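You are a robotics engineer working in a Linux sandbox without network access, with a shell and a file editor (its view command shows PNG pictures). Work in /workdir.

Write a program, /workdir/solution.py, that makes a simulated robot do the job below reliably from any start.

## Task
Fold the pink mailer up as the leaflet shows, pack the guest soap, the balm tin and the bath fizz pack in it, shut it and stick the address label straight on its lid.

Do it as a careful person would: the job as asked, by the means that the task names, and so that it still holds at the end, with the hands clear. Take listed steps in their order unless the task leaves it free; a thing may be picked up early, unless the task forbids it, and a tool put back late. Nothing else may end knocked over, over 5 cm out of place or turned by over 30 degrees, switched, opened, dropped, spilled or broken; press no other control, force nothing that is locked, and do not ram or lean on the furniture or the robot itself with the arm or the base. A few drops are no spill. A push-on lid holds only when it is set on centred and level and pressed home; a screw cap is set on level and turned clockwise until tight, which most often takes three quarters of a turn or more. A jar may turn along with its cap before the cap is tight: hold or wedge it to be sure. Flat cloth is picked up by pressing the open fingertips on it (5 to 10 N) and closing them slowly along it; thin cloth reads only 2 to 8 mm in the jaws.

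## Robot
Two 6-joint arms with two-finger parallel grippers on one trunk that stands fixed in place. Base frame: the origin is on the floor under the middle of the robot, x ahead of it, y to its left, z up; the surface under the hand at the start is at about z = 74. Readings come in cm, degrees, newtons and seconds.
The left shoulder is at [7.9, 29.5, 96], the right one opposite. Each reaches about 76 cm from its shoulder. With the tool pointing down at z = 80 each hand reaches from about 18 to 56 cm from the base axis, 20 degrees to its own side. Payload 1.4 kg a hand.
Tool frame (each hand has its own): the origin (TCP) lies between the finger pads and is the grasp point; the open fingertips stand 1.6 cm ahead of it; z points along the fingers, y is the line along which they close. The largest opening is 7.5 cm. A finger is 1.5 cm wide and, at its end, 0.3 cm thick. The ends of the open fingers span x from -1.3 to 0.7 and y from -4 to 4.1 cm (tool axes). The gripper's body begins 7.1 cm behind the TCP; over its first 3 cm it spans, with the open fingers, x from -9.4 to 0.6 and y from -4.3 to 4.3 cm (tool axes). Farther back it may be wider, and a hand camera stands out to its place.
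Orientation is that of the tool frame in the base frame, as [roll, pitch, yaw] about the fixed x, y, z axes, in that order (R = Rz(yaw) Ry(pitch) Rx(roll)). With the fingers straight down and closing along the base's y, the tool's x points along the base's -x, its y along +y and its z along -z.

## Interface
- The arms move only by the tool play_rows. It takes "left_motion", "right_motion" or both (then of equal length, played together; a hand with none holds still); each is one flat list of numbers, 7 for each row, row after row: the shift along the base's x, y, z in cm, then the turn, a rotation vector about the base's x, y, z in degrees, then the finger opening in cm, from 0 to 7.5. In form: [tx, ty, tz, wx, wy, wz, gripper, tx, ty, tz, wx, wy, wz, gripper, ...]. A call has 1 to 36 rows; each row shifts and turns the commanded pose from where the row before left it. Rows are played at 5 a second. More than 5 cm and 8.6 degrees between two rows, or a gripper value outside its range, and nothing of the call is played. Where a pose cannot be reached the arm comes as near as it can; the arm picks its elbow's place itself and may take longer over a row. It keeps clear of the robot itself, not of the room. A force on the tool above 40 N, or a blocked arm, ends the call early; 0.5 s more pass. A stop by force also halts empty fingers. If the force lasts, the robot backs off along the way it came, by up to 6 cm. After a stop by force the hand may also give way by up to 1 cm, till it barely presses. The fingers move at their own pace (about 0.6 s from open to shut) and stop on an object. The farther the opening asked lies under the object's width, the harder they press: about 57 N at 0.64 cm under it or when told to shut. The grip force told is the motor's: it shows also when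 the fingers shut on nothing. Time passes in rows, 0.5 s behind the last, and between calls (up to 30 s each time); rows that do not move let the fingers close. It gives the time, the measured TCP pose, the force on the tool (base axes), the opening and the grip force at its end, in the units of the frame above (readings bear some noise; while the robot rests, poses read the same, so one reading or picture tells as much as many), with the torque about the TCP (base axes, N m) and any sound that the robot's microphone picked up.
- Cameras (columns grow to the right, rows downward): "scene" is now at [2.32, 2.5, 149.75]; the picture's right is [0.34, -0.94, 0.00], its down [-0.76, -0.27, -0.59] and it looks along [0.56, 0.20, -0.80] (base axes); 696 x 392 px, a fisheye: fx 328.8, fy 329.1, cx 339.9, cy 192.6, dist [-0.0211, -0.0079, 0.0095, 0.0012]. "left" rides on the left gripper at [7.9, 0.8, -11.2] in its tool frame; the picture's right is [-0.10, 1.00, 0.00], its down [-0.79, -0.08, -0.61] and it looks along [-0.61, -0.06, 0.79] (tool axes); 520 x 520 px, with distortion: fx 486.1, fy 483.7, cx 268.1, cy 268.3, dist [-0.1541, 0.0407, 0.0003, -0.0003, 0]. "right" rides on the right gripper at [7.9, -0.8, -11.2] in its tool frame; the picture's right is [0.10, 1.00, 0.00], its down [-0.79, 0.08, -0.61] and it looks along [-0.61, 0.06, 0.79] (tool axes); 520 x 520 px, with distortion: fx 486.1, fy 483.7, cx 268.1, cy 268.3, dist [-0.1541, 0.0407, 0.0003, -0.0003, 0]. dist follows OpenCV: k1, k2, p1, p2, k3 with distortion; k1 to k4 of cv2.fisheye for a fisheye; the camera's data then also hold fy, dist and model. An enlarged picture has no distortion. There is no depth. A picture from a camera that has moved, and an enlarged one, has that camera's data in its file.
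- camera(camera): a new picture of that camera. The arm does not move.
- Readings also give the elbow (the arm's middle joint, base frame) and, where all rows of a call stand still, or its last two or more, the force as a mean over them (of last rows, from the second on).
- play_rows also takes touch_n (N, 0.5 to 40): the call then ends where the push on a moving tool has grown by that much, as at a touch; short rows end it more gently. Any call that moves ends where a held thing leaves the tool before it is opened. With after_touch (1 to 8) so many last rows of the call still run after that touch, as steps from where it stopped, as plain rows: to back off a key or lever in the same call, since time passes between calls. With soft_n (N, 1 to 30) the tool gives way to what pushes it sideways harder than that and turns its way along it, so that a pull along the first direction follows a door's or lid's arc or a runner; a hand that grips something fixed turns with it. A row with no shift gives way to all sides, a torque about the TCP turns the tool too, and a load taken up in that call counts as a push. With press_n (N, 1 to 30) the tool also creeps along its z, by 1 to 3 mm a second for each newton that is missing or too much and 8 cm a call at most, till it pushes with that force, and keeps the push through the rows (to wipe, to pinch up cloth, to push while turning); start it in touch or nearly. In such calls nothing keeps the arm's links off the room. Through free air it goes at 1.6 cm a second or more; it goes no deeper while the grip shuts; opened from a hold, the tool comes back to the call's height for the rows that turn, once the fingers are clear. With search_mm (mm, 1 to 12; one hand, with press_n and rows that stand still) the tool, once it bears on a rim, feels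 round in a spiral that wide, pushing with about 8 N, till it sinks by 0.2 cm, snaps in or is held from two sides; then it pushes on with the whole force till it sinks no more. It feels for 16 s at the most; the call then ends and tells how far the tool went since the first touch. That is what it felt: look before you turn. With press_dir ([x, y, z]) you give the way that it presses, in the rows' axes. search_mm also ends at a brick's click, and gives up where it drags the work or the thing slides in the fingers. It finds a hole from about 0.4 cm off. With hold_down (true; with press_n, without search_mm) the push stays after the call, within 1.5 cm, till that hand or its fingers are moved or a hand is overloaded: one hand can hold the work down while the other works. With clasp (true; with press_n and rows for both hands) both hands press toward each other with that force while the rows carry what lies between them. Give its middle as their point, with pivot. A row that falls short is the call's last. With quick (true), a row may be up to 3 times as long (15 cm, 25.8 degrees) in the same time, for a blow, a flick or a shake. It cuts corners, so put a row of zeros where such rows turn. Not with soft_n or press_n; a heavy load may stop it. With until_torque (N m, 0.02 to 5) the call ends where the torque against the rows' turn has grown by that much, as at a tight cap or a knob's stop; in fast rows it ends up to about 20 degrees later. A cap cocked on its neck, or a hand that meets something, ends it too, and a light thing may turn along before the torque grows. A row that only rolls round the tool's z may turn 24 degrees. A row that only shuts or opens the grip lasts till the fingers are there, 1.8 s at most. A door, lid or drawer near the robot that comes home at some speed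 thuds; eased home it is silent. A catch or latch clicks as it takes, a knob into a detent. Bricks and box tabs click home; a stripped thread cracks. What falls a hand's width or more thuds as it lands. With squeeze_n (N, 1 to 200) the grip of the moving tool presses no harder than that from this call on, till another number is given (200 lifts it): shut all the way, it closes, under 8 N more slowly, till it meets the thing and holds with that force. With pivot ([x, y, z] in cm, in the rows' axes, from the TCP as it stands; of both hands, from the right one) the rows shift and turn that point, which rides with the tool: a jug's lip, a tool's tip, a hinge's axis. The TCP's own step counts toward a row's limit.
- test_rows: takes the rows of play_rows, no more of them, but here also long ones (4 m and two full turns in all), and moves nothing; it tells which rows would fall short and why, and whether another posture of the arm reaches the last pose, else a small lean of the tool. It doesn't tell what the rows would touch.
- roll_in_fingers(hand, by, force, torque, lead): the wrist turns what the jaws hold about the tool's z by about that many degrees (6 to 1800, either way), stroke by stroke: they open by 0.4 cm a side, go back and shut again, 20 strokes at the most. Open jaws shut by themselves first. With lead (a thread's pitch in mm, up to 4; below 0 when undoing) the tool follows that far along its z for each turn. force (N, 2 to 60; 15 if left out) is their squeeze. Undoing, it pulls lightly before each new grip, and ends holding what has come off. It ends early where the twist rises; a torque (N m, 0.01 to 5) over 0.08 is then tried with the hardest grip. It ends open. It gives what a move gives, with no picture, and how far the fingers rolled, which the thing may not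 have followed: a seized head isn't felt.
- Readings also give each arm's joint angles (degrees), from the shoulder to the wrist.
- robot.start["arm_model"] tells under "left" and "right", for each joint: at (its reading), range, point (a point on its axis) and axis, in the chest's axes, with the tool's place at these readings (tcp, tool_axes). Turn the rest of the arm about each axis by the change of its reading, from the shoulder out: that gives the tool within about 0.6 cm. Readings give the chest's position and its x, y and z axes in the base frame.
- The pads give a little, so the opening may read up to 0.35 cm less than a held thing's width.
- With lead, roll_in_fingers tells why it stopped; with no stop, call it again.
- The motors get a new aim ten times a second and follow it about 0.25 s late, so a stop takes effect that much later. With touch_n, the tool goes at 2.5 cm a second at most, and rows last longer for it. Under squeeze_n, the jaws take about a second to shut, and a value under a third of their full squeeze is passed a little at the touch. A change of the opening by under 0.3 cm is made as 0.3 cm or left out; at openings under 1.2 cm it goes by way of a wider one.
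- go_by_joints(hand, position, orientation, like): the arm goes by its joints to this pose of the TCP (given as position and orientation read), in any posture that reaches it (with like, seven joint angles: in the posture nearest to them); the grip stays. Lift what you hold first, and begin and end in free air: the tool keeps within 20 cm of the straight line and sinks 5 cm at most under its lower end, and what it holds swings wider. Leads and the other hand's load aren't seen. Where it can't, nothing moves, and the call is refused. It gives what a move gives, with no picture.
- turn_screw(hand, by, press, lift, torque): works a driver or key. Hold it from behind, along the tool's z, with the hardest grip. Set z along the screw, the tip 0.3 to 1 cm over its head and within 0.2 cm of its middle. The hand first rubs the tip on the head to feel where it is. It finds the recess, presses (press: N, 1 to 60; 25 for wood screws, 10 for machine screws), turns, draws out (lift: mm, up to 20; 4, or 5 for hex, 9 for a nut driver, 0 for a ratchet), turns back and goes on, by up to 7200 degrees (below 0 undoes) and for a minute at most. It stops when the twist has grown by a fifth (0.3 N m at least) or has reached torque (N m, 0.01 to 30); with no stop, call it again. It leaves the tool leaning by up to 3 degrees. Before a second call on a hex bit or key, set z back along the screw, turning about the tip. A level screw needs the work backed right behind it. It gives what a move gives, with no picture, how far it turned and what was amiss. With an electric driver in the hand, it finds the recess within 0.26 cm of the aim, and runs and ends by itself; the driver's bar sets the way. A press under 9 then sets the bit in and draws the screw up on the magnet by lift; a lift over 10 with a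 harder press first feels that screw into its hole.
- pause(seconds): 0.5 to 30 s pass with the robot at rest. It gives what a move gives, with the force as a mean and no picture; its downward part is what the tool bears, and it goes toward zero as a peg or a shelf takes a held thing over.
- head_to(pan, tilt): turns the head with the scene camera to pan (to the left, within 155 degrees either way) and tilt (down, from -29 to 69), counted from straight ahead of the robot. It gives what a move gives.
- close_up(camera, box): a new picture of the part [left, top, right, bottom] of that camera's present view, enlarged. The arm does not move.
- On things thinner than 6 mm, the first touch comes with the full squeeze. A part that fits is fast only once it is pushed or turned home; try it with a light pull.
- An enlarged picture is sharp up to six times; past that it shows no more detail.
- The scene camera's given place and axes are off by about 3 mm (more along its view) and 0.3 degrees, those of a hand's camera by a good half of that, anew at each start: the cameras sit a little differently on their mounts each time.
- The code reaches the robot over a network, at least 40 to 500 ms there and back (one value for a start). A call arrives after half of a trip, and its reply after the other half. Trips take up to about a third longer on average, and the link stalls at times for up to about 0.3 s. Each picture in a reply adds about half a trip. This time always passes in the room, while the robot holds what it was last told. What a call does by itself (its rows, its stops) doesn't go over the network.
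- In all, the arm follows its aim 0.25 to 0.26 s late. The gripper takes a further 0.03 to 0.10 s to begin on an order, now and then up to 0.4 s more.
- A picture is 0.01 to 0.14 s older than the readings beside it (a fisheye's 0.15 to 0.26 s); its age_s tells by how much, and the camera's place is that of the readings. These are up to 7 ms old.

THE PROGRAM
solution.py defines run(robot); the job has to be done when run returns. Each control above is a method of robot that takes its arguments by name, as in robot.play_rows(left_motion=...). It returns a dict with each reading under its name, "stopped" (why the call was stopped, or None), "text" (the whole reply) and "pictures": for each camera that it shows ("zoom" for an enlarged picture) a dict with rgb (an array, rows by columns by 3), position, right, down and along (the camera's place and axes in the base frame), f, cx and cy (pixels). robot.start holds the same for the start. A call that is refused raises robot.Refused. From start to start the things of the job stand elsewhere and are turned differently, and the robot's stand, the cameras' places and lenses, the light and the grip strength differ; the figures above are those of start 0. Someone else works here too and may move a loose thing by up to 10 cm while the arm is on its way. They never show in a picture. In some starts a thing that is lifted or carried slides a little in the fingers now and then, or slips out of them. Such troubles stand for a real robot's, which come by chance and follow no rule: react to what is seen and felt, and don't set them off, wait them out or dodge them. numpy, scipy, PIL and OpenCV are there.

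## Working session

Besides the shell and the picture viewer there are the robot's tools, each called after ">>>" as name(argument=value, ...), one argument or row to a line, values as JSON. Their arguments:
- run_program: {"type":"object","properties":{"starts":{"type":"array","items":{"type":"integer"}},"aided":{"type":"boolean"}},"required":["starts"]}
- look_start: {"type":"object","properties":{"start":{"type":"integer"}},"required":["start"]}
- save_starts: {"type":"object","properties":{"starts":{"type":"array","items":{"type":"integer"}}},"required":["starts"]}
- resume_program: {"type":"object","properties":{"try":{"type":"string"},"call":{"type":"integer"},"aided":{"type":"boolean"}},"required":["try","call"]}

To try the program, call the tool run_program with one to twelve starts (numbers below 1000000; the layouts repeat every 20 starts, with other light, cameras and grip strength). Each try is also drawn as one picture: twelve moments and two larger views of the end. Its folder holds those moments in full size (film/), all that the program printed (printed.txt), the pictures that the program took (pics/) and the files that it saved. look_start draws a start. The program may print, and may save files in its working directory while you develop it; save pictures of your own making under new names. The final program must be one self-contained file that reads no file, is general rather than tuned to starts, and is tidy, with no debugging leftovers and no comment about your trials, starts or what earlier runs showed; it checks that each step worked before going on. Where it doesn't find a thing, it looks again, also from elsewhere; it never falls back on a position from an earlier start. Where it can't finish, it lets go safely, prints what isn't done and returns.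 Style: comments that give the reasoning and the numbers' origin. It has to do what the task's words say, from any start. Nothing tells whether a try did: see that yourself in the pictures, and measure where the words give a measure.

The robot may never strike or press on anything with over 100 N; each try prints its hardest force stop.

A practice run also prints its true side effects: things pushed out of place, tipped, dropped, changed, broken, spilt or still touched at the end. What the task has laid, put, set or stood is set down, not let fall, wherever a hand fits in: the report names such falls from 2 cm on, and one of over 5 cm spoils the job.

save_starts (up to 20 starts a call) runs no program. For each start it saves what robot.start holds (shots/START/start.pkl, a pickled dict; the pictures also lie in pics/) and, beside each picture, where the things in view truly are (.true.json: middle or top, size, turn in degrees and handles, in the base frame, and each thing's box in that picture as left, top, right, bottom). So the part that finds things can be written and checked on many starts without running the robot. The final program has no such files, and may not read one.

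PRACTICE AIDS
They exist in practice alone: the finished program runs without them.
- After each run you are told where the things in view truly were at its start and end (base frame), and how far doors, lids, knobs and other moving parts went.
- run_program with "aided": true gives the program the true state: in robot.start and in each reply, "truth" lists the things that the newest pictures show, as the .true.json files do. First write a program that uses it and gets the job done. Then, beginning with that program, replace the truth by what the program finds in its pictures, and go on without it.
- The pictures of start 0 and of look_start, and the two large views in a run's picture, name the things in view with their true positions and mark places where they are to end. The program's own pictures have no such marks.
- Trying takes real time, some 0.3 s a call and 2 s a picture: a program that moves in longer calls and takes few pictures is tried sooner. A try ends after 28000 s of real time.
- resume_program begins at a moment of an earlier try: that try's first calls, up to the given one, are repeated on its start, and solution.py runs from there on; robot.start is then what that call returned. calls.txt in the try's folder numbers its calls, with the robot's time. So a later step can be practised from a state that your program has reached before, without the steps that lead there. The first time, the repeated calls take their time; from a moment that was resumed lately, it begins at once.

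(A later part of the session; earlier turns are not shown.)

```bash
cd /workdir && wc -l dev/* && cat dev/f_plan.py
```

```text
   123 dev/a_kin.py
    89 dev/b_model.py
    53 dev/b_shape.py
   272 dev/c_see.py
   361 dev/d_move.py
    97 dev/d_watch.py
   576 dev/e_job.py
    33 dev/exp.py
   351 dev/f_plan.py
    17 dev/kin0.py
    20 dev/lib.py
   199 dev/old_exp.txt
  1177 dev/probe.pkl
    48 dev/t1.py
     9 dev/t10.py
    26 dev/t2.py
    16 dev/t3.py
    30 dev/t4.py
    11 dev/t5.py
     6 dev/t6.py
    15 dev/t7.py
    19 dev/t8.py
    17 dev/t9.py
    35 dev/x1.py
   122 dev/z_dev.py
  3722 total


def near_hand(place):
    return "left" if place[1, 3] > -1 else "right"


class Job(Steps):
    def best(self, options, trial):
        """The option, of (cost, option) pairs, with which a trial has reach and room at the least cost."""
        least, chosen = np.inf, None
        for cost, option in sorted(options, key=lambda pair: pair[0]):
            if cost >= least:
                break
            rehearsal = Rehearsal(self, least - cost)
            try:
                trial(rehearsal, option)
                least, chosen = cost + rehearsal.trouble, option
                shown = rehearsal.lacks  #dev
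                if cost in (0, .5) and least > cost + .5: print('   nominal', self.stage, round(cost, 1), {k: round(float(v), 1) for k, v in shown.items() if v > 0})  #dev
            except NoRoom:
                pass
        if chosen is None:
            raise Failed("there is no way to reach it")
        if least > .9: print('   best', self.stage, round(least, 1), [(*c[:2, 3].round(1).tolist(), round(yaw_of(c))) if np.shape(c) == (4, 4) else c[:, 2].round(1).tolist() if np.shape(c) == (3, 3) else c for c in chosen], {k: round(float(v), 1) for k, v in shown.items() if v > 0})  #dev
        return chosen

    def site(self, x, y, work, hands=(None,)):
        """The place nearest to (x, y), and the hand, that suit work(job, place, hand). The present place is preferred."""
        def trial(job, option):
            job.park(*HANDS)
            work(job, *option)

        def cost(place):
            far = np.linalg.norm((place[0, 3] - x, (place[1, 3] - y) / 1.5, yaw_of(place) / 2)) / 4
            return far * far / 2 if place is self.box else far + 0.5

        places = [level(x + dx, y + dy, self.table, turn) for dx in range(-8, 7, 2) for dy in range(-12, 13, 2) for turn in (0, -10, 10)]
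        return self.best([(cost(place), (place, hand)) for place in places + [self.box] for hand in hands], trial)

    def attempt(self, what, step, *arguments, loose=(), hands=HANDS):
        """Try a step. After a mishap the hands go away and the loose panels are measured anew."""
        try:
            step(*arguments)
        except Failed as why:
            print(f"Mishap while trying to {what}: {why}.")
            self.back_off(hands)
            self.look(*loose)

    def until(self, done, what, *step, tries=4, **how):
        """Repeat a step till it is seen to be done."""
        for _ in range(tries):
            if done():
                return
            self.attempt(what, *step, **how)
        if not done():
            raise Failed("could not " + what)

    def back_off(self, hands):
        """Put back what is carried and take both hands away, the one that holds the mailer down last."""
        left = self.arm["left"]
        if len(left.carried) and left.width > 1:
            self.go("left", STEADY, raised(left.now, max(0, self.table + 9 - left.now[2, 3])), CARRY, raised(self.taken, 5), SLOW, self.taken)
        left.carried = ()
        for hand in 2 * sorted(hands, key=lambda hand: hand == self.holder):
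            try:
                self.withdraw(hand)
            except Failed as why:
                print(f"The {hand} hand was held up on its way back: {why}.")

    def withdraw(self, hand):
        arm = self.arm[hand]
        height = apply(arm.now, TIP)[2] - self.table
        if height < 20:
            if hand == self.holder and height < 6 and self.angles["back"] > 70 > max(self.angles["left outer"], self.angles["right outer"]):
                self.lower_back(hand)
            self.leave(hand, 0 if arm.width < 0.1 else OPEN if height > 8 else min(OPEN, arm.width + 2))
        self.park(hand)

    def folded(self, panel, least):
        return lambda: self.angles[panel] > least

    def prepare(self):
        for _ in range(3):
            try:
                if self.calibrate():
                    return self.survey()
            except Failed as why:
                print(f"Mishap while looking around: {why}.")
        raise Failed("could not make out the things on the table")

    def clutter_within(self, length, width):
        """Points on the near edge of the clutter that lie so near the mailer's middle."""
        edges = [body[:2].mean(0) for name, body in self.things.items() if name.startswith("clutter")]
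        return [p for p in edges if within(self.box, pose(p=p), length, width)]

    def uncover(self):
        edges = self.clutter_within(30, 13)
        edge = edges[len(edges) // 2]
        hand = "left" if apply(inv(self.box), edge)[1] < 0 else "right"
        options = [(abs(heading) / 60, (hand, aim(heading, 52, roll), jaws(-camera * SIDE[hand], lean)))
                   for heading in range(-40, 41, 20) for roll in (-90, -60, 60, 90) for camera in (120, 135, 150) for lean in (20, 35)]
        self.pull_free(edge, *self.best(options, lambda job, option: job.pull_free(edge, *option)))
        self.find_clutter()

    def lay_out(self):
        def work(job, place, hand):
            job.box = place
            for hand in HANDS:
                job.fold_back_ear(hand)
            job.stroke(near_hand(place), level(36, place[1, 3], job.table, 0))

        def slide():
            spots = {(0, 14.5): 0, (3, 9): 0.5, (-3, 9): 0.5, (15, 6): 1}
            options = [(spots[a] + spots[b] + abs(heading - 115) / 60, ((a, (b[0], -b[1])), heading)) for a in spots for b in spots for heading in (70, 95, 115, 140)]
            self.drag(place, *self.best(options, lambda job, option: job.drag(place, *option)))

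        place, _ = self.site(32, 0, work)
        self.until(lambda: apart(self.box, place) < 1.8, "lay the mailer out", slide, tries=7)

    def back_ear(self, hand):
        self.lay_out()
        self.fold_back_ear(hand)

    def back_ears(self):
        self.until(lambda: not self.clutter_within(25.5, 7) + self.clutter_within(19, 11), "pull the mailer free", self.uncover, tries=2)
        for hand in HANDS:
            self.until(self.folded(hand + " back ear", 78), f"fold the {hand} back ear", self.back_ear, hand, loose=[hand + " back ear"])

    def carry_for(self, work, hands):
        """Carry the mailer by a back ear to where work(job, hand) has room, which also raises the back wall. Gives that hand."""
        def there(job, place, hand):
            job.box, job.angles["back"] = place, 36
            work(job, hand)
            job.stroke(near_hand(place), pose(p=4 * X) @ place, stay=True)

        for _ in range(4):
            place, hand = self.site(38, 0, there, hands)
            if apart(self.box, place) < 1.5 and self.angles["back"] > 29:
                self.park(hand)
                return hand
            self.stroke(near_hand(place), place)
        raise Failed("the back wall does not rise")

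    def front_wall(self):
        def work(job, hand):
            job.fold_front(hand)
            for hand in HANDS:
                job.fold_front_ear(hand)
            job.stand_front("left")

        self.fold_front(self.carry_for(work, ("right", "left")))

    def front_ear(self, hand):
        self.fold_front_ear(self.carry_for(Job.fold_front_ear, (hand,)))

    def upright_front(self):
        def nudge():
            self.stand_front(*self.best([(0, [hand]) for hand in HANDS], lambda job, option: job.stand_front(*option)))

        self.until(self.folded("front", 82), "stand the front wall up", nudge, loose=["front"])

    def front(self):
        self.until(self.folded("front", 81), "raise the front wall", self.front_wall, loose=["back", "front"])
        for hand in ("right", "left"):
            self.until(self.folded(hand + " front ear", 75), f"fold the {hand} front ear", self.front_ear, hand, loose=["front", hand + " front ear"])
        self.angles["front"] = min(self.angles["front"], 80)

    def walls(self):
        for count in (1, 2):
            loose = ["back", "front"] * (count == 1) + [panel for hand in HANDS if hand not in self.rolled for panel in side_panels(hand)]
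            self.until(lambda: len(self.rolled) >= count, "roll the side walls", self.side, loose=loose, tries=3)

    def side(self):
        def roll(job, hand):
            job.until(lambda: hand in job.rolled, f"roll the {hand} wall", job.roll_side, hand, loose=side_panels(hand) + ("front",), hands=[hand], tries=3)

        def work(job, place, holder):
            hand = OTHER[holder]
            if job.rolled:
                job.hold_wall(holder)
            else:
                job.stroke(holder, place, stay=True)
            job.shift(holder, place, 2.5)
            roll(job, hand)
            if holder not in job.rolled:
                job.hold_wall(hand)
                job.leave(holder, 2)
                roll(job, holder)

        if not self.rolled:
            self.upright_front()
        work(self, *self.site(41, 0, work, self.rolled or [hand for hand in HANDS if self.angles[hand + " outer"] < 25]))

    def set_for_packing(self):
        def work(job, place, hand):
            job.box = place
            for name, size in GIFTS.items():
                job.go("left", size[1], job.gift_grip(name, place @ pose(p=(*BERTHS[name][:2], CARD))))

        self.park(OTHER[self.holder])
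        self.shift(self.holder, self.site(42, -4, work)[0])
        self.leave(self.holder)
        self.park(*HANDS)
        self.look()

    def pack(self, name):
        self.find(name)
        if self.packed(name):
            return
        turns = range(0, 360, 30 if name == TIN else 180)
        gift = self.places[name]
        options = [(abs(roll) / 8 + abs(lean) / 8 + abs(ik("left", self.gift_grip(name, gift, turn))[0][5]) / 200, (turn, roll, lean))
                   for turn in turns for roll in range(-18, 19, 3) for lean in (0, -8, 8, -16)]
        self.take_gift(name, self.best(options, lambda job, attitude: job.take_gift(name, attitude)))
        self.lay_gift(name)
        self.park("left")
        self.look()
        self.find(name)

    def packed(self, name):
        return within(self.box, self.places[name], 4.5, 6)

    def pack_all(self):
        self.attempt("set the box out for packing", self.set_for_packing)
        for name in GIFTS:
            self.until(lambda: self.packed(name), f"pack the {name}", self.pack, name, tries=5)
            self.things.pop(name, None)

    def wing(self, hand):
        holder, grip = OTHER[hand], (-1.5, 4.4, 44)

        def work(job, place, _):
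            job.box = place
            job.hold_wall(holder, *grip)
            job.fold_wing(hand)
            if hand == "right":
                job.park(*HANDS)
                job.shut()
            else:
                job.park("right")
                job.hold_wall("left", *grip)

        self.hold_wall(holder, *grip)
        self.shift(holder, self.site(44, -3, work)[0])
        self.until(self.folded(hand + " wing", 79), f"fold the {hand} wing", self.fold_wing, hand, loose=[hand + " wing"], hands=[hand])
        self.leave(holder)
        self.park(*HANDS)
        self.look()

    def wings(self):
        for hand in HANDS:
            self.until(self.folded(hand + " wing", 79), f"fold the {hand} wing", self.wing, hand, loose=[hand + " wing"], tries=3)

    def shut(self):
        if self.angles["lid"] > 62:
            self.press_lid()
        else:
            self.fold_tuck()
            self.close()

    def lid(self):
        self.until(self.is_shut, "shut the lid", self.shut, loose=["lid", "tuck"])

    def move_label(self):
        def work(job, option):
            grip, first, second, yaw = option
            job.until(lambda: yaw_of(job.box) > yaw - 6, "turn the box", lambda: job.swivel(yaw - yaw_of(job.box)))
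            job.take_label(grip, first)
            job.label_held = grip, second
            job.stick_label(grip, second)

        if self.label_held:
            return self.stick_label(*self.label_held)
        self.expect(not within(self.box, self.find(LABEL), 9, 12), "the label has come down askew")
        options = [(abs(turn - 20) / 60 + abs(first - 33) / 12 + abs(second - 33) / 12, (label_grip(side, side * turn), first, second, -90))
                   for side in (1, -1) for turn in range(-90, 31, 10) for first in (25, 33, 41, 47) for second in (33, 41, 49)]
        options += [(3, (label_grip(-1, -45), 72, 33, yaw)) for yaw in (30, 20)]
        work(self, self.best(options, work))

    def labelled(self):
        self.look()
        return self.seen_at("scene", LABEL, self.box @ LABEL_SPOT) is not None

    def label(self):
        self.until(self.labelled, "stick the label on", self.move_label, tries=3)
        off = inv(self.box @ LABEL_SPOT) @ self.confirm("scene", LABEL, self.box @ LABEL_SPOT)
        self.expect(abs(yaw_of(off)) < 8 and abs(off[0, 3]) < 1.5, "the label does not sit straight on the lid")


class NoRoom(Exception):
    pass


class Rehearsal(Job):
    """Goes through steps in thought, and sums how many cm of room they lack. It gives up beyond a bound."""

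    def __init__(self, job, bound):
        self.__dict__.update(job.__dict__, arm={hand: copy.copy(arm) for hand, arm in job.arm.items()}, angles=dict(job.angles), things=dict(job.things), places=dict(job.places))
        self.bound, self.lacks, self.trouble = bound, {}, 0

    def lack(self, what, amount):
        if amount > 0: what += ':' + next(f.name for f in __import__('traceback').extract_stack()[::-1][2:] if f.name not in ('go', 'approach', 'follow', 'land', 'let_go')) if DEBUG else ''  #dev
        self.lacks[what] = max(self.lacks.get(what, 0), amount)
        self.trouble = sum(self.lacks.values())
        if self.trouble >= self.bound:
            raise NoRoom

    def rooted(self, body):
        """What rests on the table is continued far down, so that an overlap of flat things is measured sideways."""
        return np.r_[body, body[body[:, 2] < self.table + 1] - 30 * Z]

    def move(self, paths, **options):
        card = list(panel_bodies(self.box, self.angles).values())
        things, mailer, trunk = Fences(map(self.rooted, self.things.values())), Fences(card), Fences(TRUNK)
        for name, gap in zip(self.things, things.gaps(map(self.rooted, card)).min(0)):
            self.lack(name.split()[0], max(1 - gap, 1 - 3 * gap))
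        for hand, path in paths.items():
            arm, other = self.arm[hand], Fences(self.arm[OTHER[hand]].aimed_parts[4:])
            for item in path:
                for goal in item if isinstance(item, tuple) else [item]:
                    if isinstance(goal, Push):
                        arm.push = goal.force
                    elif np.isscalar(goal):
                        arm.grip = arm.width = goal
                    elif not isinstance(goal, Pace):
                        arm.q, margin = ik(hand, goal)
                        self.lack("reach", np.inf if margin < 1 else (5 - margin) / 2)
                parts, aimed = arm_parts(hand, arm.q, arm.grip), arm.aimed_parts
                for name, gap in zip(("trunk", "shoulder", "shoulder"), trunk.gaps(aimed).min(0)):
                    self.lack(name, 2 * (1.8 - gap))
                self.lack("hands", 1.5 - other.gaps(aimed[4:]).min())
                self.lack("mailer", -mailer.gaps(parts[7:]).min())
                self.lack("table", self.table + 0.7 - min(part[:, 2].min() for part in parts[6:]))
                for name, gap in zip(self.things, things.gaps(parts[2:]).min(0)):
                    self.lack(name.split()[0], 1 - gap)
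            arm.q_read = arm.motors(arm.q)

    def expect(self, condition, complaint):
        pass

    def look(self, *loose):
        return 0

    def find(self, name):
        return self.places[name]

    def seen_at(self, camera, name, expected):
        return expected

    def grasp(self, hand, what, thinnest, thickest, **how):
        self.arm[hand].grip = self.arm[hand].width = thinnest
```

```bash
cd /workdir && sed -n 1,330p dev/e_job.py
```

```text
PAD = np.array([-0.5, 0, 0.3])
CREASE = 1.35
BERTHS = {"guest soap": (2.6, -2.2, 0.9, 44), "bath fizz pack": (0.5, 3.6, 0.7, 34), TIN: (-1.7, -2.2, 0, 28)}
LABEL_SPOT = pose(p=(0, -1.9, 5.4))


def cosd(deg):
    return np.cos(np.radians(deg))


def sind(deg):
    return np.sin(np.radians(deg))


def jaws(camera, lean=0, roll=0):
    """Tool axes: from fingers straight down with the camera toward that heading, the hand leans to the camera's side
    (the pads keep their planes) and rolls to the left of it (one fingertip rises over the other)."""
    return rot(Z, camera) @ rot(X, -roll) @ rot(Y, lean) @ np.diag([1., -1, -1])


def fingertip(R, toward, width):
    """The lowest corner of the fingertip that lies toward a direction, on its pad."""
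    return np.array([-np.clip(4 * R[2, 0], -0.6, 0.6), np.sign(R[:, 1] @ toward) * width / 2, 1.6])


def side_panels(hand):
    return hand + " outer", hand + " top", hand + " inner"


def raised(T, by):
    return pose(p=by * Z) @ T


def label_grip(side, turn):
    """The tool's place on the flat label, turned from its length, with the camera to one side."""
    return tool((-3, 0, 0), rot(Z, turn) @ np.c_[side * Y, side * Z, X])


def pitched(grip, pitch):
    """The same grip with the label's end bent up."""
    return about((-3, 0, 0), Y, pitch) @ grip


class Steps(Watch):
    def expect(self, condition, complaint):
        if not condition:
            raise Failed(complaint)

    def at(self, p, R, point=TIP):
        return self.box @ tool(p, R, point)

    def land(self, hand, T, width, push):
        """Set the fingertips down at T. The last 6 mm are made by the push alone, so that it comes out right wherever they touch."""
        rise = jacobian(hand, ik(hand, T)[0], TIP + push.force[3:])[2]
        hover = Push(0.006 / (rise @ np.radians(rise / STIFFNESS)) * Z, TIP + push.force[3:])
        self.approach(hand, (raised(T, 7), width))
        self.go(hand, BRISK, (raised(T, 0.7), hover), SLOW, T, width, Push(), push)

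    def hold(self, hand, u, v, R, force, against=0):
        point, self.holder = fingertip(R, X, 0), hand
        self.land(hand, self.at((u, v, CARD), R, point), 0, Push(self.box[:3, :3] @ (-against, 0, -force), point))

    def grasp(self, hand, what, thinnest, thickest, rest=3, **how):
        self.go(hand, 0, rest=rest, **how)
        self.expect(thinnest <= self.arm[hand].width <= thickest, f"the {what} is not in the fingers")

    def let_go(self, hand, *path):
        """Take the push off where the hand really is, so that it does not flick the card, and leave."""
        now = self.arm[hand].now
        self.go(hand, (raised(now, 0.3), Push()), BRISK, raised(now, 2), *path)

    def follow(self, hand, path, stride=1.5, limit=5.0):
        """Push along a path of (pose, opening, push). The wrist yields by about 1 cm for each newton, so the hand goes
        by strides from where it has really got to, and adds force while it lags. Gives the index that it has reached."""
        arm = self.arm[hand]
        spots = np.array([apply(T, push.point) for T, _, push in path])
        run = np.r_[0, np.cumsum(np.linalg.norm(np.diff(spots, axis=0), axis=1))]
        reached, aimed, extra, last = 0, 0, 0.0, len(path) - 1
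        for _ in range(5 + int(1.6 * run[-1] / stride)):
            T, width, push = path[aimed]
            along = unit(push.force[:3])
            self.go(hand, (T, width, Push(push.force[:3] + extra * along, push.point)), speed=8, rest=0)
            tip = apply(arm.now, push.point)
            reached = np.linalg.norm(spots - tip, axis=1).argmin()
            lag = (spots[aimed] - tip) @ along
            if aimed == last and (lag < 0.4 or extra > 2):
                return last
            extra = np.clip((extra if lag > 0.2 else min(extra, extra / 2)) + lag, -0.8 * np.linalg.norm(push.force[:3]), limit)
            aimed = max(aimed, min(last, np.searchsorted(run, run[reached] + stride)))
        return reached

    def drag(self, goal, spots, heading):
        """Both hands press on the flat blank and slide it toward goal. It clings to the table as much as to the fingertips,
        so it follows only 60% of their way; after 8 cm they would leave their panels."""
        starts = apply(self.box, [(*spot, CARD) for spot in spots])
        whole = np.linalg.norm(apply(goal @ inv(self.box), starts) - starts, axis=1).max()
        goal, paths = blend(self.box, goal, 1 / np.ceil(whole / 8)), {}
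        for hand, start, end in zip(HANDS, starts, apply(goal @ inv(self.box), starts)):
            R, way = jaws(SIDE[hand] * heading, np.interp(start[0], (25, 55), (15, 40))), (end - start) / 0.6
            point = fingertip(R, X, 0)
            self.land(hand, tool(start - 0.2 * way, R, point), 2, Push(-7 * Z, point))
            paths[hand] = [Pace(max(2, np.linalg.norm(way) / 2)), Push(3.3 * unit(way) - 7 * Z, point), tool(start + 0.8 * way, R, point)]
        self.move(paths, rest=2)
        self.box = goal
        self.move({hand: [(raised(arm.now, 0.3), Push()), BRISK, raised(arm.now, 7)] for hand, arm in self.arm.items()}, rest=0)
        self.park(*HANDS)
        self.look()

    def pull_free(self, edge, hand, slanted, R):
        """Something lies on the blank's far end, up to edge. One hand keeps it back while the other draws the blank from under it."""
        s, other = SIDE[hand], OTHER[hand]
        point, stop = fingertip(R, X, 0), fingertip(slanted, X, 0)
        self.land(hand, tool(edge - self.box[:3, 0] + 0.5 * Z, slanted, stop), 0, Push(-1.5 * Z, stop))
        self.land(other, self.at((7, -15.8 * s, 0), R, point), 0, Push(-6 * Z, point))
        self.go(other, SLOW, Push(self.box[:3, :3] @ (-3.5, 0, -6), point), self.at((-3.5, -15.8 * s, 0), R, point), rest=2)
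        self.box = self.box @ pose(p=-7 * X)
        self.let_go(other, raised(self.arm[other].now, 7))
        self.let_go(hand, pose(p=self.box[:3, :3] @ (-4, 0, 5)) @ self.arm[hand].now)
        self.park(*HANDS)
        self.look()

    def flick(self, hand, spot, out, R, turns):
        """Crease a flat flap: a fingertip on the table is drawn against the cut edge and takes it up by friction.
        turns gives the angles to reach; its last panel bears the spot."""
        point, panel = fingertip(R, out, 4.2), list(turns)[-1]

        def step(share):
            F = panel_poses({name: share * angle for name, angle in turns.items()})[panel]
            return self.at(apply(F, (*spot, -CARD / 2) - 0.2 * out), R, point), Push((self.box @ F)[:3, :3] @ (share * Z - 5 * out), point)

        T, push = step(0)
        wide = fingertip(R, out, 6.6)
        self.land(hand, self.at((*spot, 0) + out, R, wide), 6.6, Push(-4.5 * Z, wide))
        self.go(hand, (T, 4.2, Push(push.force[:3] - 4.5 * Z, point)), 4.2, rest=0)
        self.go(hand, Pace(4), push, *map(step, np.linspace(0.12, 1, 8)), rest=2)
        self.go(hand, STEADY, (raised(step(0.85)[0], 1.5), Push()), rest=0)

    def sweep(self, hand, hinge, out, span, attitude, start, end):
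        """Fold a raised flap right over: the outer finger's pad raises it by its edge, then the fingertip presses it down.
        For each angle of the flap, attitude gives the tool's axes, the opening and how far the fingertip reaches past the edge."""
        def spoke(angle):
            return out * cosd(angle) + Z * sind(angle)

        def step(angle):
            R, width, overlap = attitude(angle)
            point, length, slope = fingertip(R, out, width), 5.35, 90 - np.degrees(np.arcsin(abs(R[2, 1])))
            square = max(angle, min(80, slope + 10))
            tip = length * spoke(angle) - overlap * spoke(max(angle, slope)) + CARD * angle / 180 * Z
            lever = np.interp(angle, (slope - 10, slope + 10), (length, 3.75)) * cosd(square - angle)
            return self.at(hinge + tip, R, point), width, Push(self.box[:3, :3] @ spoke(square + 90) * CREASE * span / lever, point)

        self.follow(hand, [step(angle) for angle in np.arange(start, end + 1, 2.0)])

    def fold_back_ear(self, hand):
        s, other, ear = SIDE[hand], OTHER[hand], hand + " back ear"
        R = jaws(180, 4, -8 * s)
        point = fingertip(R, s * Y, 2.6)
        self.hold(other, 2.8, -7 * s, jaws(-90 * s, 36), 20)
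        if self.angles[ear] < 20:
            self.flick(hand, (8, s * 13.8), s * Y, R, {ear: 70})
        self.go(hand, TRAVEL, (self.at((8, s * 14.7, 7.3), R, point), 2.6), STEADY, self.at((8, s * 14.7, 0.8), R, point), rest=0)
        self.sweep(hand, (8.0, s * 8.48, 0), s * Y, 4.85, lambda angle: (R, 2.6, np.interp(angle, (20, 45, 90), (1.3, 2.2, 1.6))), 22, 170)
        self.let_go(hand, raised(self.arm[hand].goal, 8))
        self.angles[ear] = 92
        self.let_go(other, self.at((1.5, -9 * s, 9), jaws(-100 * s, 25)))
        self.park(*HANDS)
        self.look(ear)

    def stroke(self, hand, place, stay=False):
        """The hand takes its upright back ear and turns the back wall up with it, as far as the hand can lean."""
        start, wall, ear, arm = self.box, self.angles["back"], hand + " back ear", self.arm[hand]

        def ear_pose(box, angle):
            return box @ panel_poses({"back": angle, ear: 90})[ear]

        def grasp(lean):
            return self.at(apply(ear_pose(np.eye(4), wall), (min(8.7, 7.4 + wall / 25), 12.4 * SIDE[hand], 0)), jaws(180, lean), PAD)

        def carried(angle, height, share=1):
            short = pose(p=21 * min(0, cosd(36) - cosd(angle)) * X) @ place
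            return raised(ear_pose(blend(start, short, min(1, share)), angle) @ grip, height)

        def upright(angle, swing):
            return ear_pose(place @ about((5.65, 8.48 * SIDE[hand], 0), Z, swing * SIDE[hand]), angle) @ grip

        lean = max(-12, wall - 48) if stay else -12
        while ik(hand, grasp(lean))[1] < 5 and lean < 15:
            lean += 2
        self.approach(hand, (raised(grasp(lean + 12), 4.5), 3.5))
        self.go(hand, STEADY, raised(grasp(lean + 8), 2), grasp(lean), rest=2)
        self.grasp(hand, ear, 0.1, 0.6)
        grip = inv(ear_pose(start, wall)) @ arm.now
        top = min(wall + 50 - lean, 86)
        self.go(hand, STEADY, *(carried(angle, 1.0, (angle - wall) / 40) for angle in np.linspace(wall + 5, top, 6)))
        if stay:
            self.box, self.angles["back"], self.holder = place, 87, hand
            self.go(hand, STEADY, raised(upright(88, 7), 0.5), raised(upright(90, -5), 0.5), (upright(93, -5), Push(-12 * Z, PAD)), (upright(87, -5), Push(-8 * Z, PAD)))
        else:
            self.angles["back"] = rest = 0.54 * top - 9
            self.go(hand, STEADY, *(carried(angle, 0.5) for angle in np.linspace(top, rest, 4)))
            self.box = arm.goal @ inv(ear_pose(pose(p=0.5 * Z), rest) @ grip)
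            self.go(hand, 3.5, raised(arm.goal, 3))
        self.look("back")

    def lower_back(self, hand):
        """Ease the back wall to its rest before its ear is let go: if it springs back, the lid's swing tips the mailer over."""
        held = inv(self.box) @ self.arm[hand].now
        way = (self.box @ pose(p=-turn / 15 * X) @ about((5.65, 0, 0), Y, turn) @ held for turn in range(9, 46, 9))
        self.go(hand, (self.box @ held, Push()), STEADY, *(T for T in way if ik(hand, T)[1] > 2))
        self.box = self.box @ pose(p=-3 * X)
        self.angles["back"] = 42

    def fold_front(self, hand):
        s, other = SIDE[hand], OTHER[hand]
        leaning, hinge = jaws(-120 * s, 40, 15 * s), np.array([-5.65, 3.7 * s, 0])

        def attitude(angle):
            lean, roll, width, overlap = (np.interp(angle, (20, 50, 95, 135), marks) for marks in
                                          ((14, 14, 24, 34), (29, 29, 22, 22), (5, 5, 3.5, 2), (1.3, 2.2, 2.2, 1.6)))
            return jaws(87 * s, lean, roll * s), width, overlap

        def on_lid(change):
            lid = panel_poses({"back": self.angles["back"] + change})["lid"]
            return self.at(apply(lid, (14.5, -2 * s, CARD / 2)), leaning, fingertip(leaning, X, 0))

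        def under(u, z):
            R, width, _ = attitude(0)
            return self.at((u, hinge[1], z), R, fingertip(R, -X, width)), width

        way = self.at((-11, 15 * s, 9), jaws(90 * s, 25, 8 * s)), under(-11.5, 6), STEADY, under(-11.5, 3)
        if self.angles["front"] < 18:
            self.approach(other, (raised(on_lid(20), 5), 0))
            self.go(other, BRISK, on_lid(10), SLOW, on_lid(-13))
            self.go(hand, TRAVEL, *way, under(-9.4, 0.8))
            self.go(other, SLOW, on_lid(5), rest=0)
            self.hold(other, 2.2, -0.3 * s, leaning, 24, 2.5)
        else:
            self.hold(other, 2.2, -0.3 * s, leaning, 24, 2.5)
            self.go(hand, TRAVEL, *way, under(-11.5, 1.2))
        self.sweep(hand, hinge, -X, 17.2, attitude, max(22, self.angles["front"] - 15), 140)
        arm = self.arm[hand]
        for rest in (2, 2, 4, 18):
            self.go(hand, (arm.now, Push(self.box[:3, :3] @ (9, 0, -17), TIP + arm.push[3:])), rest=rest)
        self.let_go(hand, raised(self.arm[hand].goal, 7))
        self.angles.update({"front": 85, "left front ear": -14, "right front ear": -14})
        self.park(hand)
        self.let_go(other, raised(self.arm[other].now, 9))
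        self.park(other)
        self.look("front", "left front ear", "right front ear", "back")

    def fold_front_ear(self, hand):
        s, other = SIDE[hand], OTHER[hand]
        hinge, first, last = np.array([-5.65, s * 8.48, 1.8]), pose(jaws(110 * s, 32, -8 * s)), pose(jaws(100 * s, 45, -6 * s))

        def step(angle):
            spoke, across = np.array([sind(angle), s * cosd(angle), 0]), np.array([cosd(angle), -s * sind(angle), 0])
            R, radius = blend(first, last, np.clip(angle / 160, 0, 1))[:3, :3], np.interp(angle, (40, 110), (4.1, 3.4))
            force = np.interp(angle, (-25, 10), (0.1, 1)) * CREASE * 4.85 / radius
            return self.at(hinge + radius * spoke - 0.7 * across, R), 0, Push(self.box[:3, :3] @ across * force)

        self.hold(other, -3.6, -4.3 * s, jaws(-100 * s, 30, -2 * s), 22)
        ahead = self.at((-11.3, 12.4 * s, 1.8), first[:3, :3])
        self.go(hand, TRAVEL, (raised(ahead, 6), 0), STEADY, ahead, rest=0)
        self.follow(hand, [step(angle) for angle in np.arange(-25, 177, 3.0)], stride=2.5, limit=2)
        self.angles.update({hand + " front ear": 92, "front": 76})
        self.go(hand, (step(165)[0], Push()), *(step(angle)[0] for angle in (140, 110, 70)), BRISK, raised(step(70)[0], 7))
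        self.let_go(other, raised(self.arm[other].now, 9))
        self.park(*HANDS)
        self.look("front", hand + " front ear")

    def stand_front(self, hand):
        s, other = SIDE[hand], OTHER[hand]
        R = jaws(100 * s, 38)
        self.hold(other, -1, -3.5 * s, jaws(-100 * s, 32), 22)
        self.go(hand, TRAVEL, (self.at((-9.5, 6 * s, 9), R), 0), BRISK, self.at((-9.5, 4 * s, 4), R), STEADY,
                (self.at((-6, 4 * s, 4), R), Push(5 * self.box[:3, 0])), rest=4)
        self.go(hand, (self.at((-8.5, 4 * s, 4.3), R), Push()), BRISK, self.at((-8.5, 8 * s, 10), R), rest=0)
        self.angles["front"] = 87
        self.let_go(other, raised(self.arm[other].now, 9))
        self.park(*HANDS)
        self.look("front")

    def hold_wall(self, hand, u=-0.5, z=2.8, lean=39):
        T = self.at((u, SIDE[hand] * 8.48, z), jaws(180, lean), PAD)
        self.approach(hand, (raised(T, 6), 3.4))
        self.go(hand, BRISK, T)
        self.grasp(hand, "side wall", 0.5, 1.3)
        self.holder = hand
        self.go(hand, Push(-12 * Z, PAD))
        self.look()

    def leave(self, hand, width=4):
        arm = self.arm[hand]
        self.go(hand, (arm.now, Push()), width, width, BRISK, raised(arm.now, 6), squeeze_n=200)

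    def astride(self, hand, out, z, roll, width, inward=0, up=0):
        """The hand astride its side wall: the inner fingertip's place, the outward roll, the opening and the push."""
        s = SIDE[hand]
        R = jaws(180, 38, -s * roll)
        point = fingertip(R, -s * Y, width)
        return self.at((-0.1, s * out, z), R, point), width, Push(self.box[:3, :3] @ (0, -s * inward, up), point)

    def roll_over(self, hand):
        s, other, step = SIDE[hand], OTHER[hand], partial(self.astride, hand)
        holder = self.arm[other]
        held, before, flat = holder.goal, holder.now, self.angles[hand + " outer"] < 25
        self.angles.update(zip(side_panels(hand), (49, 51, 61)))
        if flat:
            self.go(hand, TRAVEL, step(21.5, 8, 15, 0), BRISK, step(22, 2.5, 25, 0))
            self.go(other, self.box @ about((0, -9 * s, 0), X, 8 * s) @ inv(self.box) @ held)
            self.go(hand, step(20.5, 1.7, 28, 0), step(18.3, 1.7, 28, 0))
            self.move({other: [held], hand: [step(18, 1.7, 28, 0, 1.5, 0.5)]})
            self.box = pose(p=(holder.now - before)[:3, 3] * (1, 1, 0)) @ self.box
            marks = [(17.6, 1.9, 28, 0, 1, 1.2), (15.5, 4.2, 28, 0, 1.3, 1.1), (12.5, 6.8, 25, 2, 1.4, 0.4), (9.6, 7.8, 22, 4, 2.5, -0.3), (7.2, 8, 20, 5, 3, -1.5),
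                     (5.4, 7.2, 18, 5.2, 2.2, -2.6), (4.7, 5.7, 15, 5, 1.2, -3.2)]
        else:
            self.go(hand, TRAVEL, step(13, 12, 25, 5), BRISK, step(12, 5.8, 35, 5))
            marks = [(11, 5.8, 35, 5, 1, 0), (7.3, 6.4, 35, 5.2, 2, -0.3), (5, 6.1, 29, 5.2, 2.3, -1.3), (4.7, 5.4, 20, 5, 1.2, -3.2)]
        marks = np.array(marks + [(4.7, 4, 12, 4.5, 0.3, -3.5), (5.4, 2.6, 7, 3.7, -0.3, -3.5), (6.2, 1.8, 1, 2.9, -0.8, -3.3)])
        self.follow(hand, [step(*(a + t * (b - a))) for a, b in zip(marks, marks[1:]) for t in np.linspace(0.125, 1, 8)], stride=2.5, limit=2)
        self.expect(apply(self.arm[hand].now, TIP)[2] < self.table + 3.5, "the inner wall has not gone down")

    def seat_tabs(self, hand):
        """The slots have only 1 mm of play. A light squeeze brings the tabs over them, and the pads, sliding down the wall, drag them in.
        Where they jam on the base before that, a hard squeeze forces them on, and the next round finds the crease easier."""
        arm, step, clicks = self.arm[hand], partial(self.astride, hand), self.clicks
        for _ in range(4):
            self.go(hand, step(7, 1.8, 0, 2), SLOW, step(8.5, 1.9, 0, 0), rest=6, squeeze_n=12)
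```

```bash
cd /workdir && sed -n 331,580p dev/e_job.py
```

```text
            self.expect(arm.width > 0.5, "the side wall is not in the fingers")
            self.go(hand, SLOW, step(8.5, 1.6, 0, 0, 0, -9), step(8.5, 1, 0, 0, 0, -18), rest=2)
            if self.clicks == clicks:
                self.go(hand, 0, rest=6, squeeze_n=200)
            self.go(hand, (arm.now, Push()), 2.6, 2.6, squeeze_n=200, rest=0)
            if self.clicks > clicks:
                break
            self.go(hand, step(6.2, 1.8, 0, 2.9), rest=3)
        self.leave(hand, 2.6)
        self.park(hand)
        self.expect(self.clicks > clicks, "the tabs did not click")
        self.angles.update(zip(side_panels(hand), (90, 80, 100)))

    def nudge_ear(self, hand, u):
        """Push an ear that has strayed outward back past its place; it springs back to about square."""
        R = jaws(100 * SIDE[hand], 38)
        first, *way = (self.at((u, v * SIDE[hand], z), R) for v, z in ((14.5, 8), (14.5, 1.8), (7.8, 1.8), (12, 1.8), (12, 8)))
        self.go(hand, TRAVEL, (first, 0), BRISK, *way, rest=0)

    def roll_side(self, hand):
        self.expect(self.rolled or self.angles["front"] > 79, "the front wall leans out")
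        if self.angles[hand + " outer"] < 25:
            ears = {hand + " front ear": -2.5, hand + " back ear": 2.5}
            self.park(hand)
            self.look(*ears)
            for ear, u in ears.items():
                if self.angles[ear] < 77:
                    self.nudge_ear(hand, u)
                self.angles[ear] = 88
        if self.angles[hand + " outer"] < 72:
            self.roll_over(hand)
        else:
            self.go(hand, TRAVEL, self.astride(hand, 6.5, 8, 0, 4), STEADY, self.astride(hand, 6.5, 1.8, 0, 4), rest=0)
        self.seat_tabs(hand)
        self.rolled += (hand,)
        self.look()

    def shift(self, hand, place, play=1.5):
        """The hand that holds a wall sets the box elsewhere."""
        arm = self.arm[hand]
        if apart(self.box, place) > play:
            T = place @ inv(self.box) @ arm.goal
            self.go(hand, (raised(arm.goal, 0.5), Push()), BRISK, raised(T, 0.5), STEADY, T, Push(-12 * Z, PAD))
            self.box = place
            self.look()

    def gift_grip(self, name, place, turn=0, roll=0, lean=0):
        _, _, ahead, usual = BERTHS[name]
        R = jaws(180, usual + lean, roll)
        return place @ pose(rot(Z, turn)) @ tool((-ahead, 0, 0.55 + 3 * sind(abs(roll))), R, fingertip(R, X, 0))

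    def take_gift(self, name, attitude):
        arm, width = self.arm["left"], GIFTS[name][1]
        T = self.gift_grip(name, self.places[name], *attitude)
        self.go("left", TRAVEL, (raised(T, 7), OPEN), BRISK, raised(T, 3.5), rest=2)
        gift = self.confirm("left", name, self.places[name])
        T = self.gift_grip(name, gift, *attitude)
        self.things.pop(name)
        self.go("left", STEADY, raised(T, 2.7), rest=2)
        drift = T[:3, 1] * ((arm.now - arm.goal)[:3, 3] @ T[:3, 1])
        self.go("left", SLOW, pose(p=-0.7 * drift) @ T, rest=2)
        self.expect(arm.now[2, 3] < T[2, 3] + 1.1, f"a finger came down on the {name}")
        self.grasp("left", name, width - 0.6, width + 0.4, squeeze_n=12)
        self.taken, self.in_hand = T, inv(arm.now) @ gift
        self.in_hand[1, 3] = (inv(T) @ gift)[1, 3]
        arm.carried = [apply(self.in_hand, BODIES[name])]
        self.go("left", STEADY, raised(T, 2), BRISK, raised(T, 4), rest=0)

    def lay_gift(self, name):
        arm, width = self.arm["left"], GIFTS[name][1] + 0.5

        def berth():
            return self.box @ pose(p=(*BERTHS[name][:2], CARD))

        for _ in range(3):
            self.go("left", CARRY, raised(self.gift_grip(name, berth()), 7))
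            if self.look() < 1:
                break
        self.expect(arm.width > 1, f"the {name} has slipped out of the fingers")
        foot = apply(inv(arm.now), self.confirm("left", name, arm.now @ self.in_hand)[:3, 3])
        T = tool(berth()[:3, 3], self.gift_grip(name, berth())[:3, :3], foot)
        snug = pose(p=1.5 * self.box[:3, 0]) @ T
        self.go("left", STEADY, raised(T, 6), raised(T, 0.8), SLOW, raised(snug, 0.6), (snug, Push(-Z)), rest=2)
        self.expect(arm.now[2, 3] < T[2, 3] + 1, f"the {name} has landed on something")
        arm.carried, self.places[name] = (), berth()
        self.go("left", (arm.now, Push()), width, width, STEADY, raised(arm.now, 3), BRISK, raised(arm.now, 8), squeeze_n=200)

    def on_flap(self, spot, out, upright, force):
        """Gives the function that sets a finger on a flap of the upright lid, whose hinge is at spot."""
        axis = np.cross(out, -X)

        def step(finger, angle, turn, width, share, radius, bend=0, veer=0):
            point = fingertip(upright, finger, width)
            tip = apply(panel_poses(self.angles)["lid"], spot) - bend * X + radius * rot(axis, angle) @ out
            return self.at(tip, rot(axis, turn) @ upright, point), width, Push(share * self.box[:3, :3] @ rot(axis, veer) @ force, point)

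        return step

    def twist(self, hand, step, start, share):
        """A push on a flap would bend the lid instead, so its crease is begun by a twist; then the outer finger pushes it past square."""
        turn = min(78, start + 10)
        self.approach(hand, step(X, start - 12, min(78, start + 24), 4, 0, 7.5))
        self.go(hand, STEADY, step(X, start - 35, turn, 4, 0, 3.4), step(X, start, turn, 0, 0, 2.8), 0, 0,
                *(step(X, angle, angle, 0, share, 2.8) for angle in np.linspace(min(78, start + 15), 78, 4)), step(X, 80, 78, 3, 0.8, 3), 3, rest=0)
        self.follow(hand, [step(X, angle, 78, 3, 1, 3) for angle in range(90, 111, 4)], limit=2.5)
        self.go(hand, 3, rest=10)

    def fold_wing(self, hand):
        s, wing = SIDE[hand], hand + " wing"
        step = self.on_flap((17.2, s * 7.7, 0), s * Y, jaws(s * 90, 58), (0.5, -3.1 * s, 0))

        def poke(angle):
            turn, width, share, radius, bend = (np.interp(angle, (60, 80, 100, 120, 160), marks) for marks in (
                (6, 0, 0, 0, 0), (5.5, 5.4, 4.8, 3.6, 2), (0.35, 0.75, 0.8, 1, 1), (3.4, 3.4, 3.1, 2.9, 2.9), (0, 0.4, 0.4, -0.2, 0)))
            return step(-X, angle, turn, width, share, radius, bend, min(0, angle - 99))

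        if self.angles[wing] < 45:
            self.twist(hand, step, self.angles[wing], 0)
            self.go(hand, step(X, 70, 70, 3, 0, 3), step(X, 50, 60, 3, 0, 7), BRISK, step(-X, 40, 20, 6, 0, 7))
            self.angles[wing] = 60
            self.look(wing)
        else:
            self.go(hand, TRAVEL, step(-X, 40, 20, 6, 0, 7), rest=0)
        self.go(hand, step(-X, 48, 12, 6, 0, 3.4))
        self.follow(hand, [poke(angle) for angle in range(65, 143, 3)], stride=1.5, limit=2)
        self.angles[wing] = 143
        self.go(hand, SLOW, step(-X, 147, 0, 2.83, 0, 4.9), rest=20)
        self.go(hand, step(-X, 125, 0, OPEN, 0, 7.3), OPEN, BRISK, step(-X, 55, 0, OPEN, 0, 7.3))
        self.angles[wing] = 86
        self.look(wing)

    def on_ridge(self, lid, lean, width, force=0, depth=2, behind=0):
        """The left hand astride the lid's end, its far finger on the lid and its near one on the tuck."""
        upright = jaws(90, 48)
        point = fingertip(upright, X, width)
        spot = apply(panel_poses({"back": 90, "lid": lid})["lid"], (21.96 - depth, 1.5, -CARD / 2 - behind))
        return self.at(spot, rot(-Y, lean) @ upright, point), width, Push(-force * Z, point)

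    def fold_tuck(self):
        step, (left, right) = self.on_flap((21.96, -3.8, 0), Z, jaws(-90, 48), (1.3, 0, -4)), self.arm.values()
        self.twist("right", step, self.angles["tuck"], 1.2)
        self.angles["tuck"] = 107
        self.look("lid")
        self.expect(self.angles["lid"] < 25 and apply(right.now, TIP + right.push[3:])[2] < self.table + 16.2, "the tuck has not bent")
        astride = partial(self.on_ridge, self.angles["lid"], 0)
        self.go("left", TRAVEL, astride(4.9, 0, -4, 2), STEADY, astride(4.9, 0, 0.9, 2),
                SLOW, astride(4.4, 0, 1.2, 1), astride(3.8, 1, 2, 0.4), self.on_ridge(2, 0, 2.9, 1.5))
        self.expect((left.now - left.goal)[2, 3] < 1.2, "the fingers are not astride the lid's end")
        back = pose(p=self.box[:3, :3] @ (-4, -2, 0.8)) @ right.now
        self.go("right", (right.now, Push()), STEADY, back, BRISK, pose(p=-6 * self.box[:3, 1]) @ raised(back, 3), rest=0)
        self.park("right")
        self.angles["tuck"] = 127
        self.look("lid")

    def close(self):
        step = self.on_ridge
        self.go("left", SLOW, step(2, 0, 2.9, 1.5), STEADY, *(step(lid, lid, 2.9, 1.8 + lid / 70) for lid in range(10, 61, 10)),
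                SLOW, step(66, 61, 3.1, 2.6), step(71, 58, 3.4, 2.6))
        self.angles.update(back=90, lid=90, tuck=89)
        self.go("left", SLOW, step(73, 42, 4.2, 2.6), step(75, 22, 4.6, 3), rest=0)
        self.press_home()

    def press_lid(self):
        self.approach("left", self.on_ridge(45, 22, 4.6))
        self.go("left", STEADY, self.on_ridge(70, 22, 4.6), rest=0)
        self.press_home()

    def press_home(self):
        self.go("left", SLOW, self.on_ridge(90, 15, 4.6, 4), self.on_ridge(90, 15, 4.6, 12), rest=5)
        self.let_go("left", raised(self.arm["left"].now, 12))
        self.park("left")

    def is_shut(self):
        """From above, a lid that is ajar looks much like a shut one, so the left camera looks from the side. A loose tuck creeps out within 3 s."""
        if self.angles["lid"] > 45:
            self.look("lid", "tuck")
        if self.angles["lid"] > 45:
            self.angles.update(lid=90, tuck=89)
            self.go("left", TRAVEL, (self.at((0, 14, 9), jaws(90, 42)), OPEN), rest=3)
            likeness = Likeness(self.hand_view("left"), self.wood["left"], self.arm["left"].parts[:4])
            self.angles["lid"] = max(range(90, 0, -3), key=lambda lid: likeness.score(self.box, self.angles | {"lid": lid}))
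            print('   lid', self.angles["lid"])  #dev
            self.park("left")
        return self.angles["lid"] > 83

    def swivel(self, turn):
        """Turn the shut box to the left. Pushed at the left end of its back wall, it turns about a point 4 cm right of its middle."""
        R, pivot = jaws(95, 30), (0, -4.3, 0)
        behind = self.at((7.5, 7, 3), R)
        self.approach("left", (raised(behind, 6), 0))
        self.go("left", STEADY, behind, *(self.box @ about(pivot, Z, angle) @ tool((5.7, 7, 3), R) for angle in np.linspace(0, turn, 4)))
        self.box = self.box @ about(pivot, Z, turn)
        self.go("left", self.at((7.5, 7, 3), R), BRISK, self.at((7.5, 7, 9), R), rest=0)
        self.park("left")
        self.look()

    def take_label(self, grip, pitch):
        def held(u, z):
            return label @ pose(p=(u, 0, z)) @ pitched(grip, pitch)

        def under(u, z, width):
            return label @ tool((u, 1, z), R, fingertip(R, -X, width)), width

        label, R = self.places[LABEL], pitched(grip, pitch)[:3, :3]
        if pitch < 60:
            self.go("right", TRAVEL, (held(-1 - 4.5 * cosd(pitch), 4.5 * sind(pitch)), 3.4), rest=2)
            self.go("right", STEADY, held(-2, 0.2), SLOW, held(0, 0.2), rest=2)
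            self.go("right", (held(0, 0.3), 1.2), 0, 0, 0, SLOW, held(0, 2), rest=0)
        else:
            self.go("right", TRAVEL, under(-5, 6, 7.4), STEADY, under(-5.3, 0, 7.4), SLOW, under(-4.7, -1.8, 7.4), rest=2)
            self.go("right", SLOW, under(-3.9, -1.1, 7.4), under(-3.3, 0.5, 6), under(-2.5, 0.6, 2), under(-2.3, 0.4, 1.2), 0, 0, 0, rest=0)
        self.go("right", SLOW, held(0.7, 4), held(0.7, 7), BRISK, held(0.7, 10))

    def stick_label(self, grip, pitch):
        arm, R = self.arm["right"], jaws(np.interp(grip[1, 2], (-0.7, 0.1), (50, 100)), 45)
        point, skew, low = fingertip(R, X, 0), np.eye(4), np.interp(-grip[0, 0], (0.35, 0.7), (5, 17))

        def held(rise, z=0):
            return spot @ pose(p=(7.5 - 7.5 * cosd(rise), 0, 7.5 * sind(rise) + z)) @ pitched(inv(skew) @ grip, pitch)

        def press(u):
            self.land("left", spot @ tool((u, 0, 0), R, point), 2, Push(-7 * Z, point))

        self.look()
        for _ in range(3):
            unhidden, spot = self.box, self.box @ LABEL_SPOT
            self.go("right", CARRY, raised(spot, 12) @ pitched(grip, 14), rest=3)
            if self.look() < 2:
                self.box = unhidden
                break
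        expected = arm.now @ inv(grip) @ about((-1.5, 0, 0), Y, 7)
        if (seen := self.seen_at("scene", LABEL, expected)) is not None:
            skew = inv(expected) @ seen
        elif self.seen_at("scene", LABEL, self.places[LABEL]) is not None:
            self.label_held = None
            raise Failed("the label has stayed on its feeder")
        self.go("right", STEADY, held(pitch, 3), SLOW, held(pitch, 1.5), *map(held, np.linspace(pitch, low, 4)))
        self.label_held = None
        press(2.5)
        self.go("right", SLOW, (held(low, 0.3), 1.4), 1.4, pose(p=-3.7 * spot[:3, 0]) @ held(low, 0.3), rest=0)
        self.go("right", BRISK, raised(arm.goal, 3), rest=0)
        self.park("right")
        self.let_go("left")
        press(-2.2)
        self.let_go("left", raised(self.arm["left"].now, 8))
        self.park("left")
```

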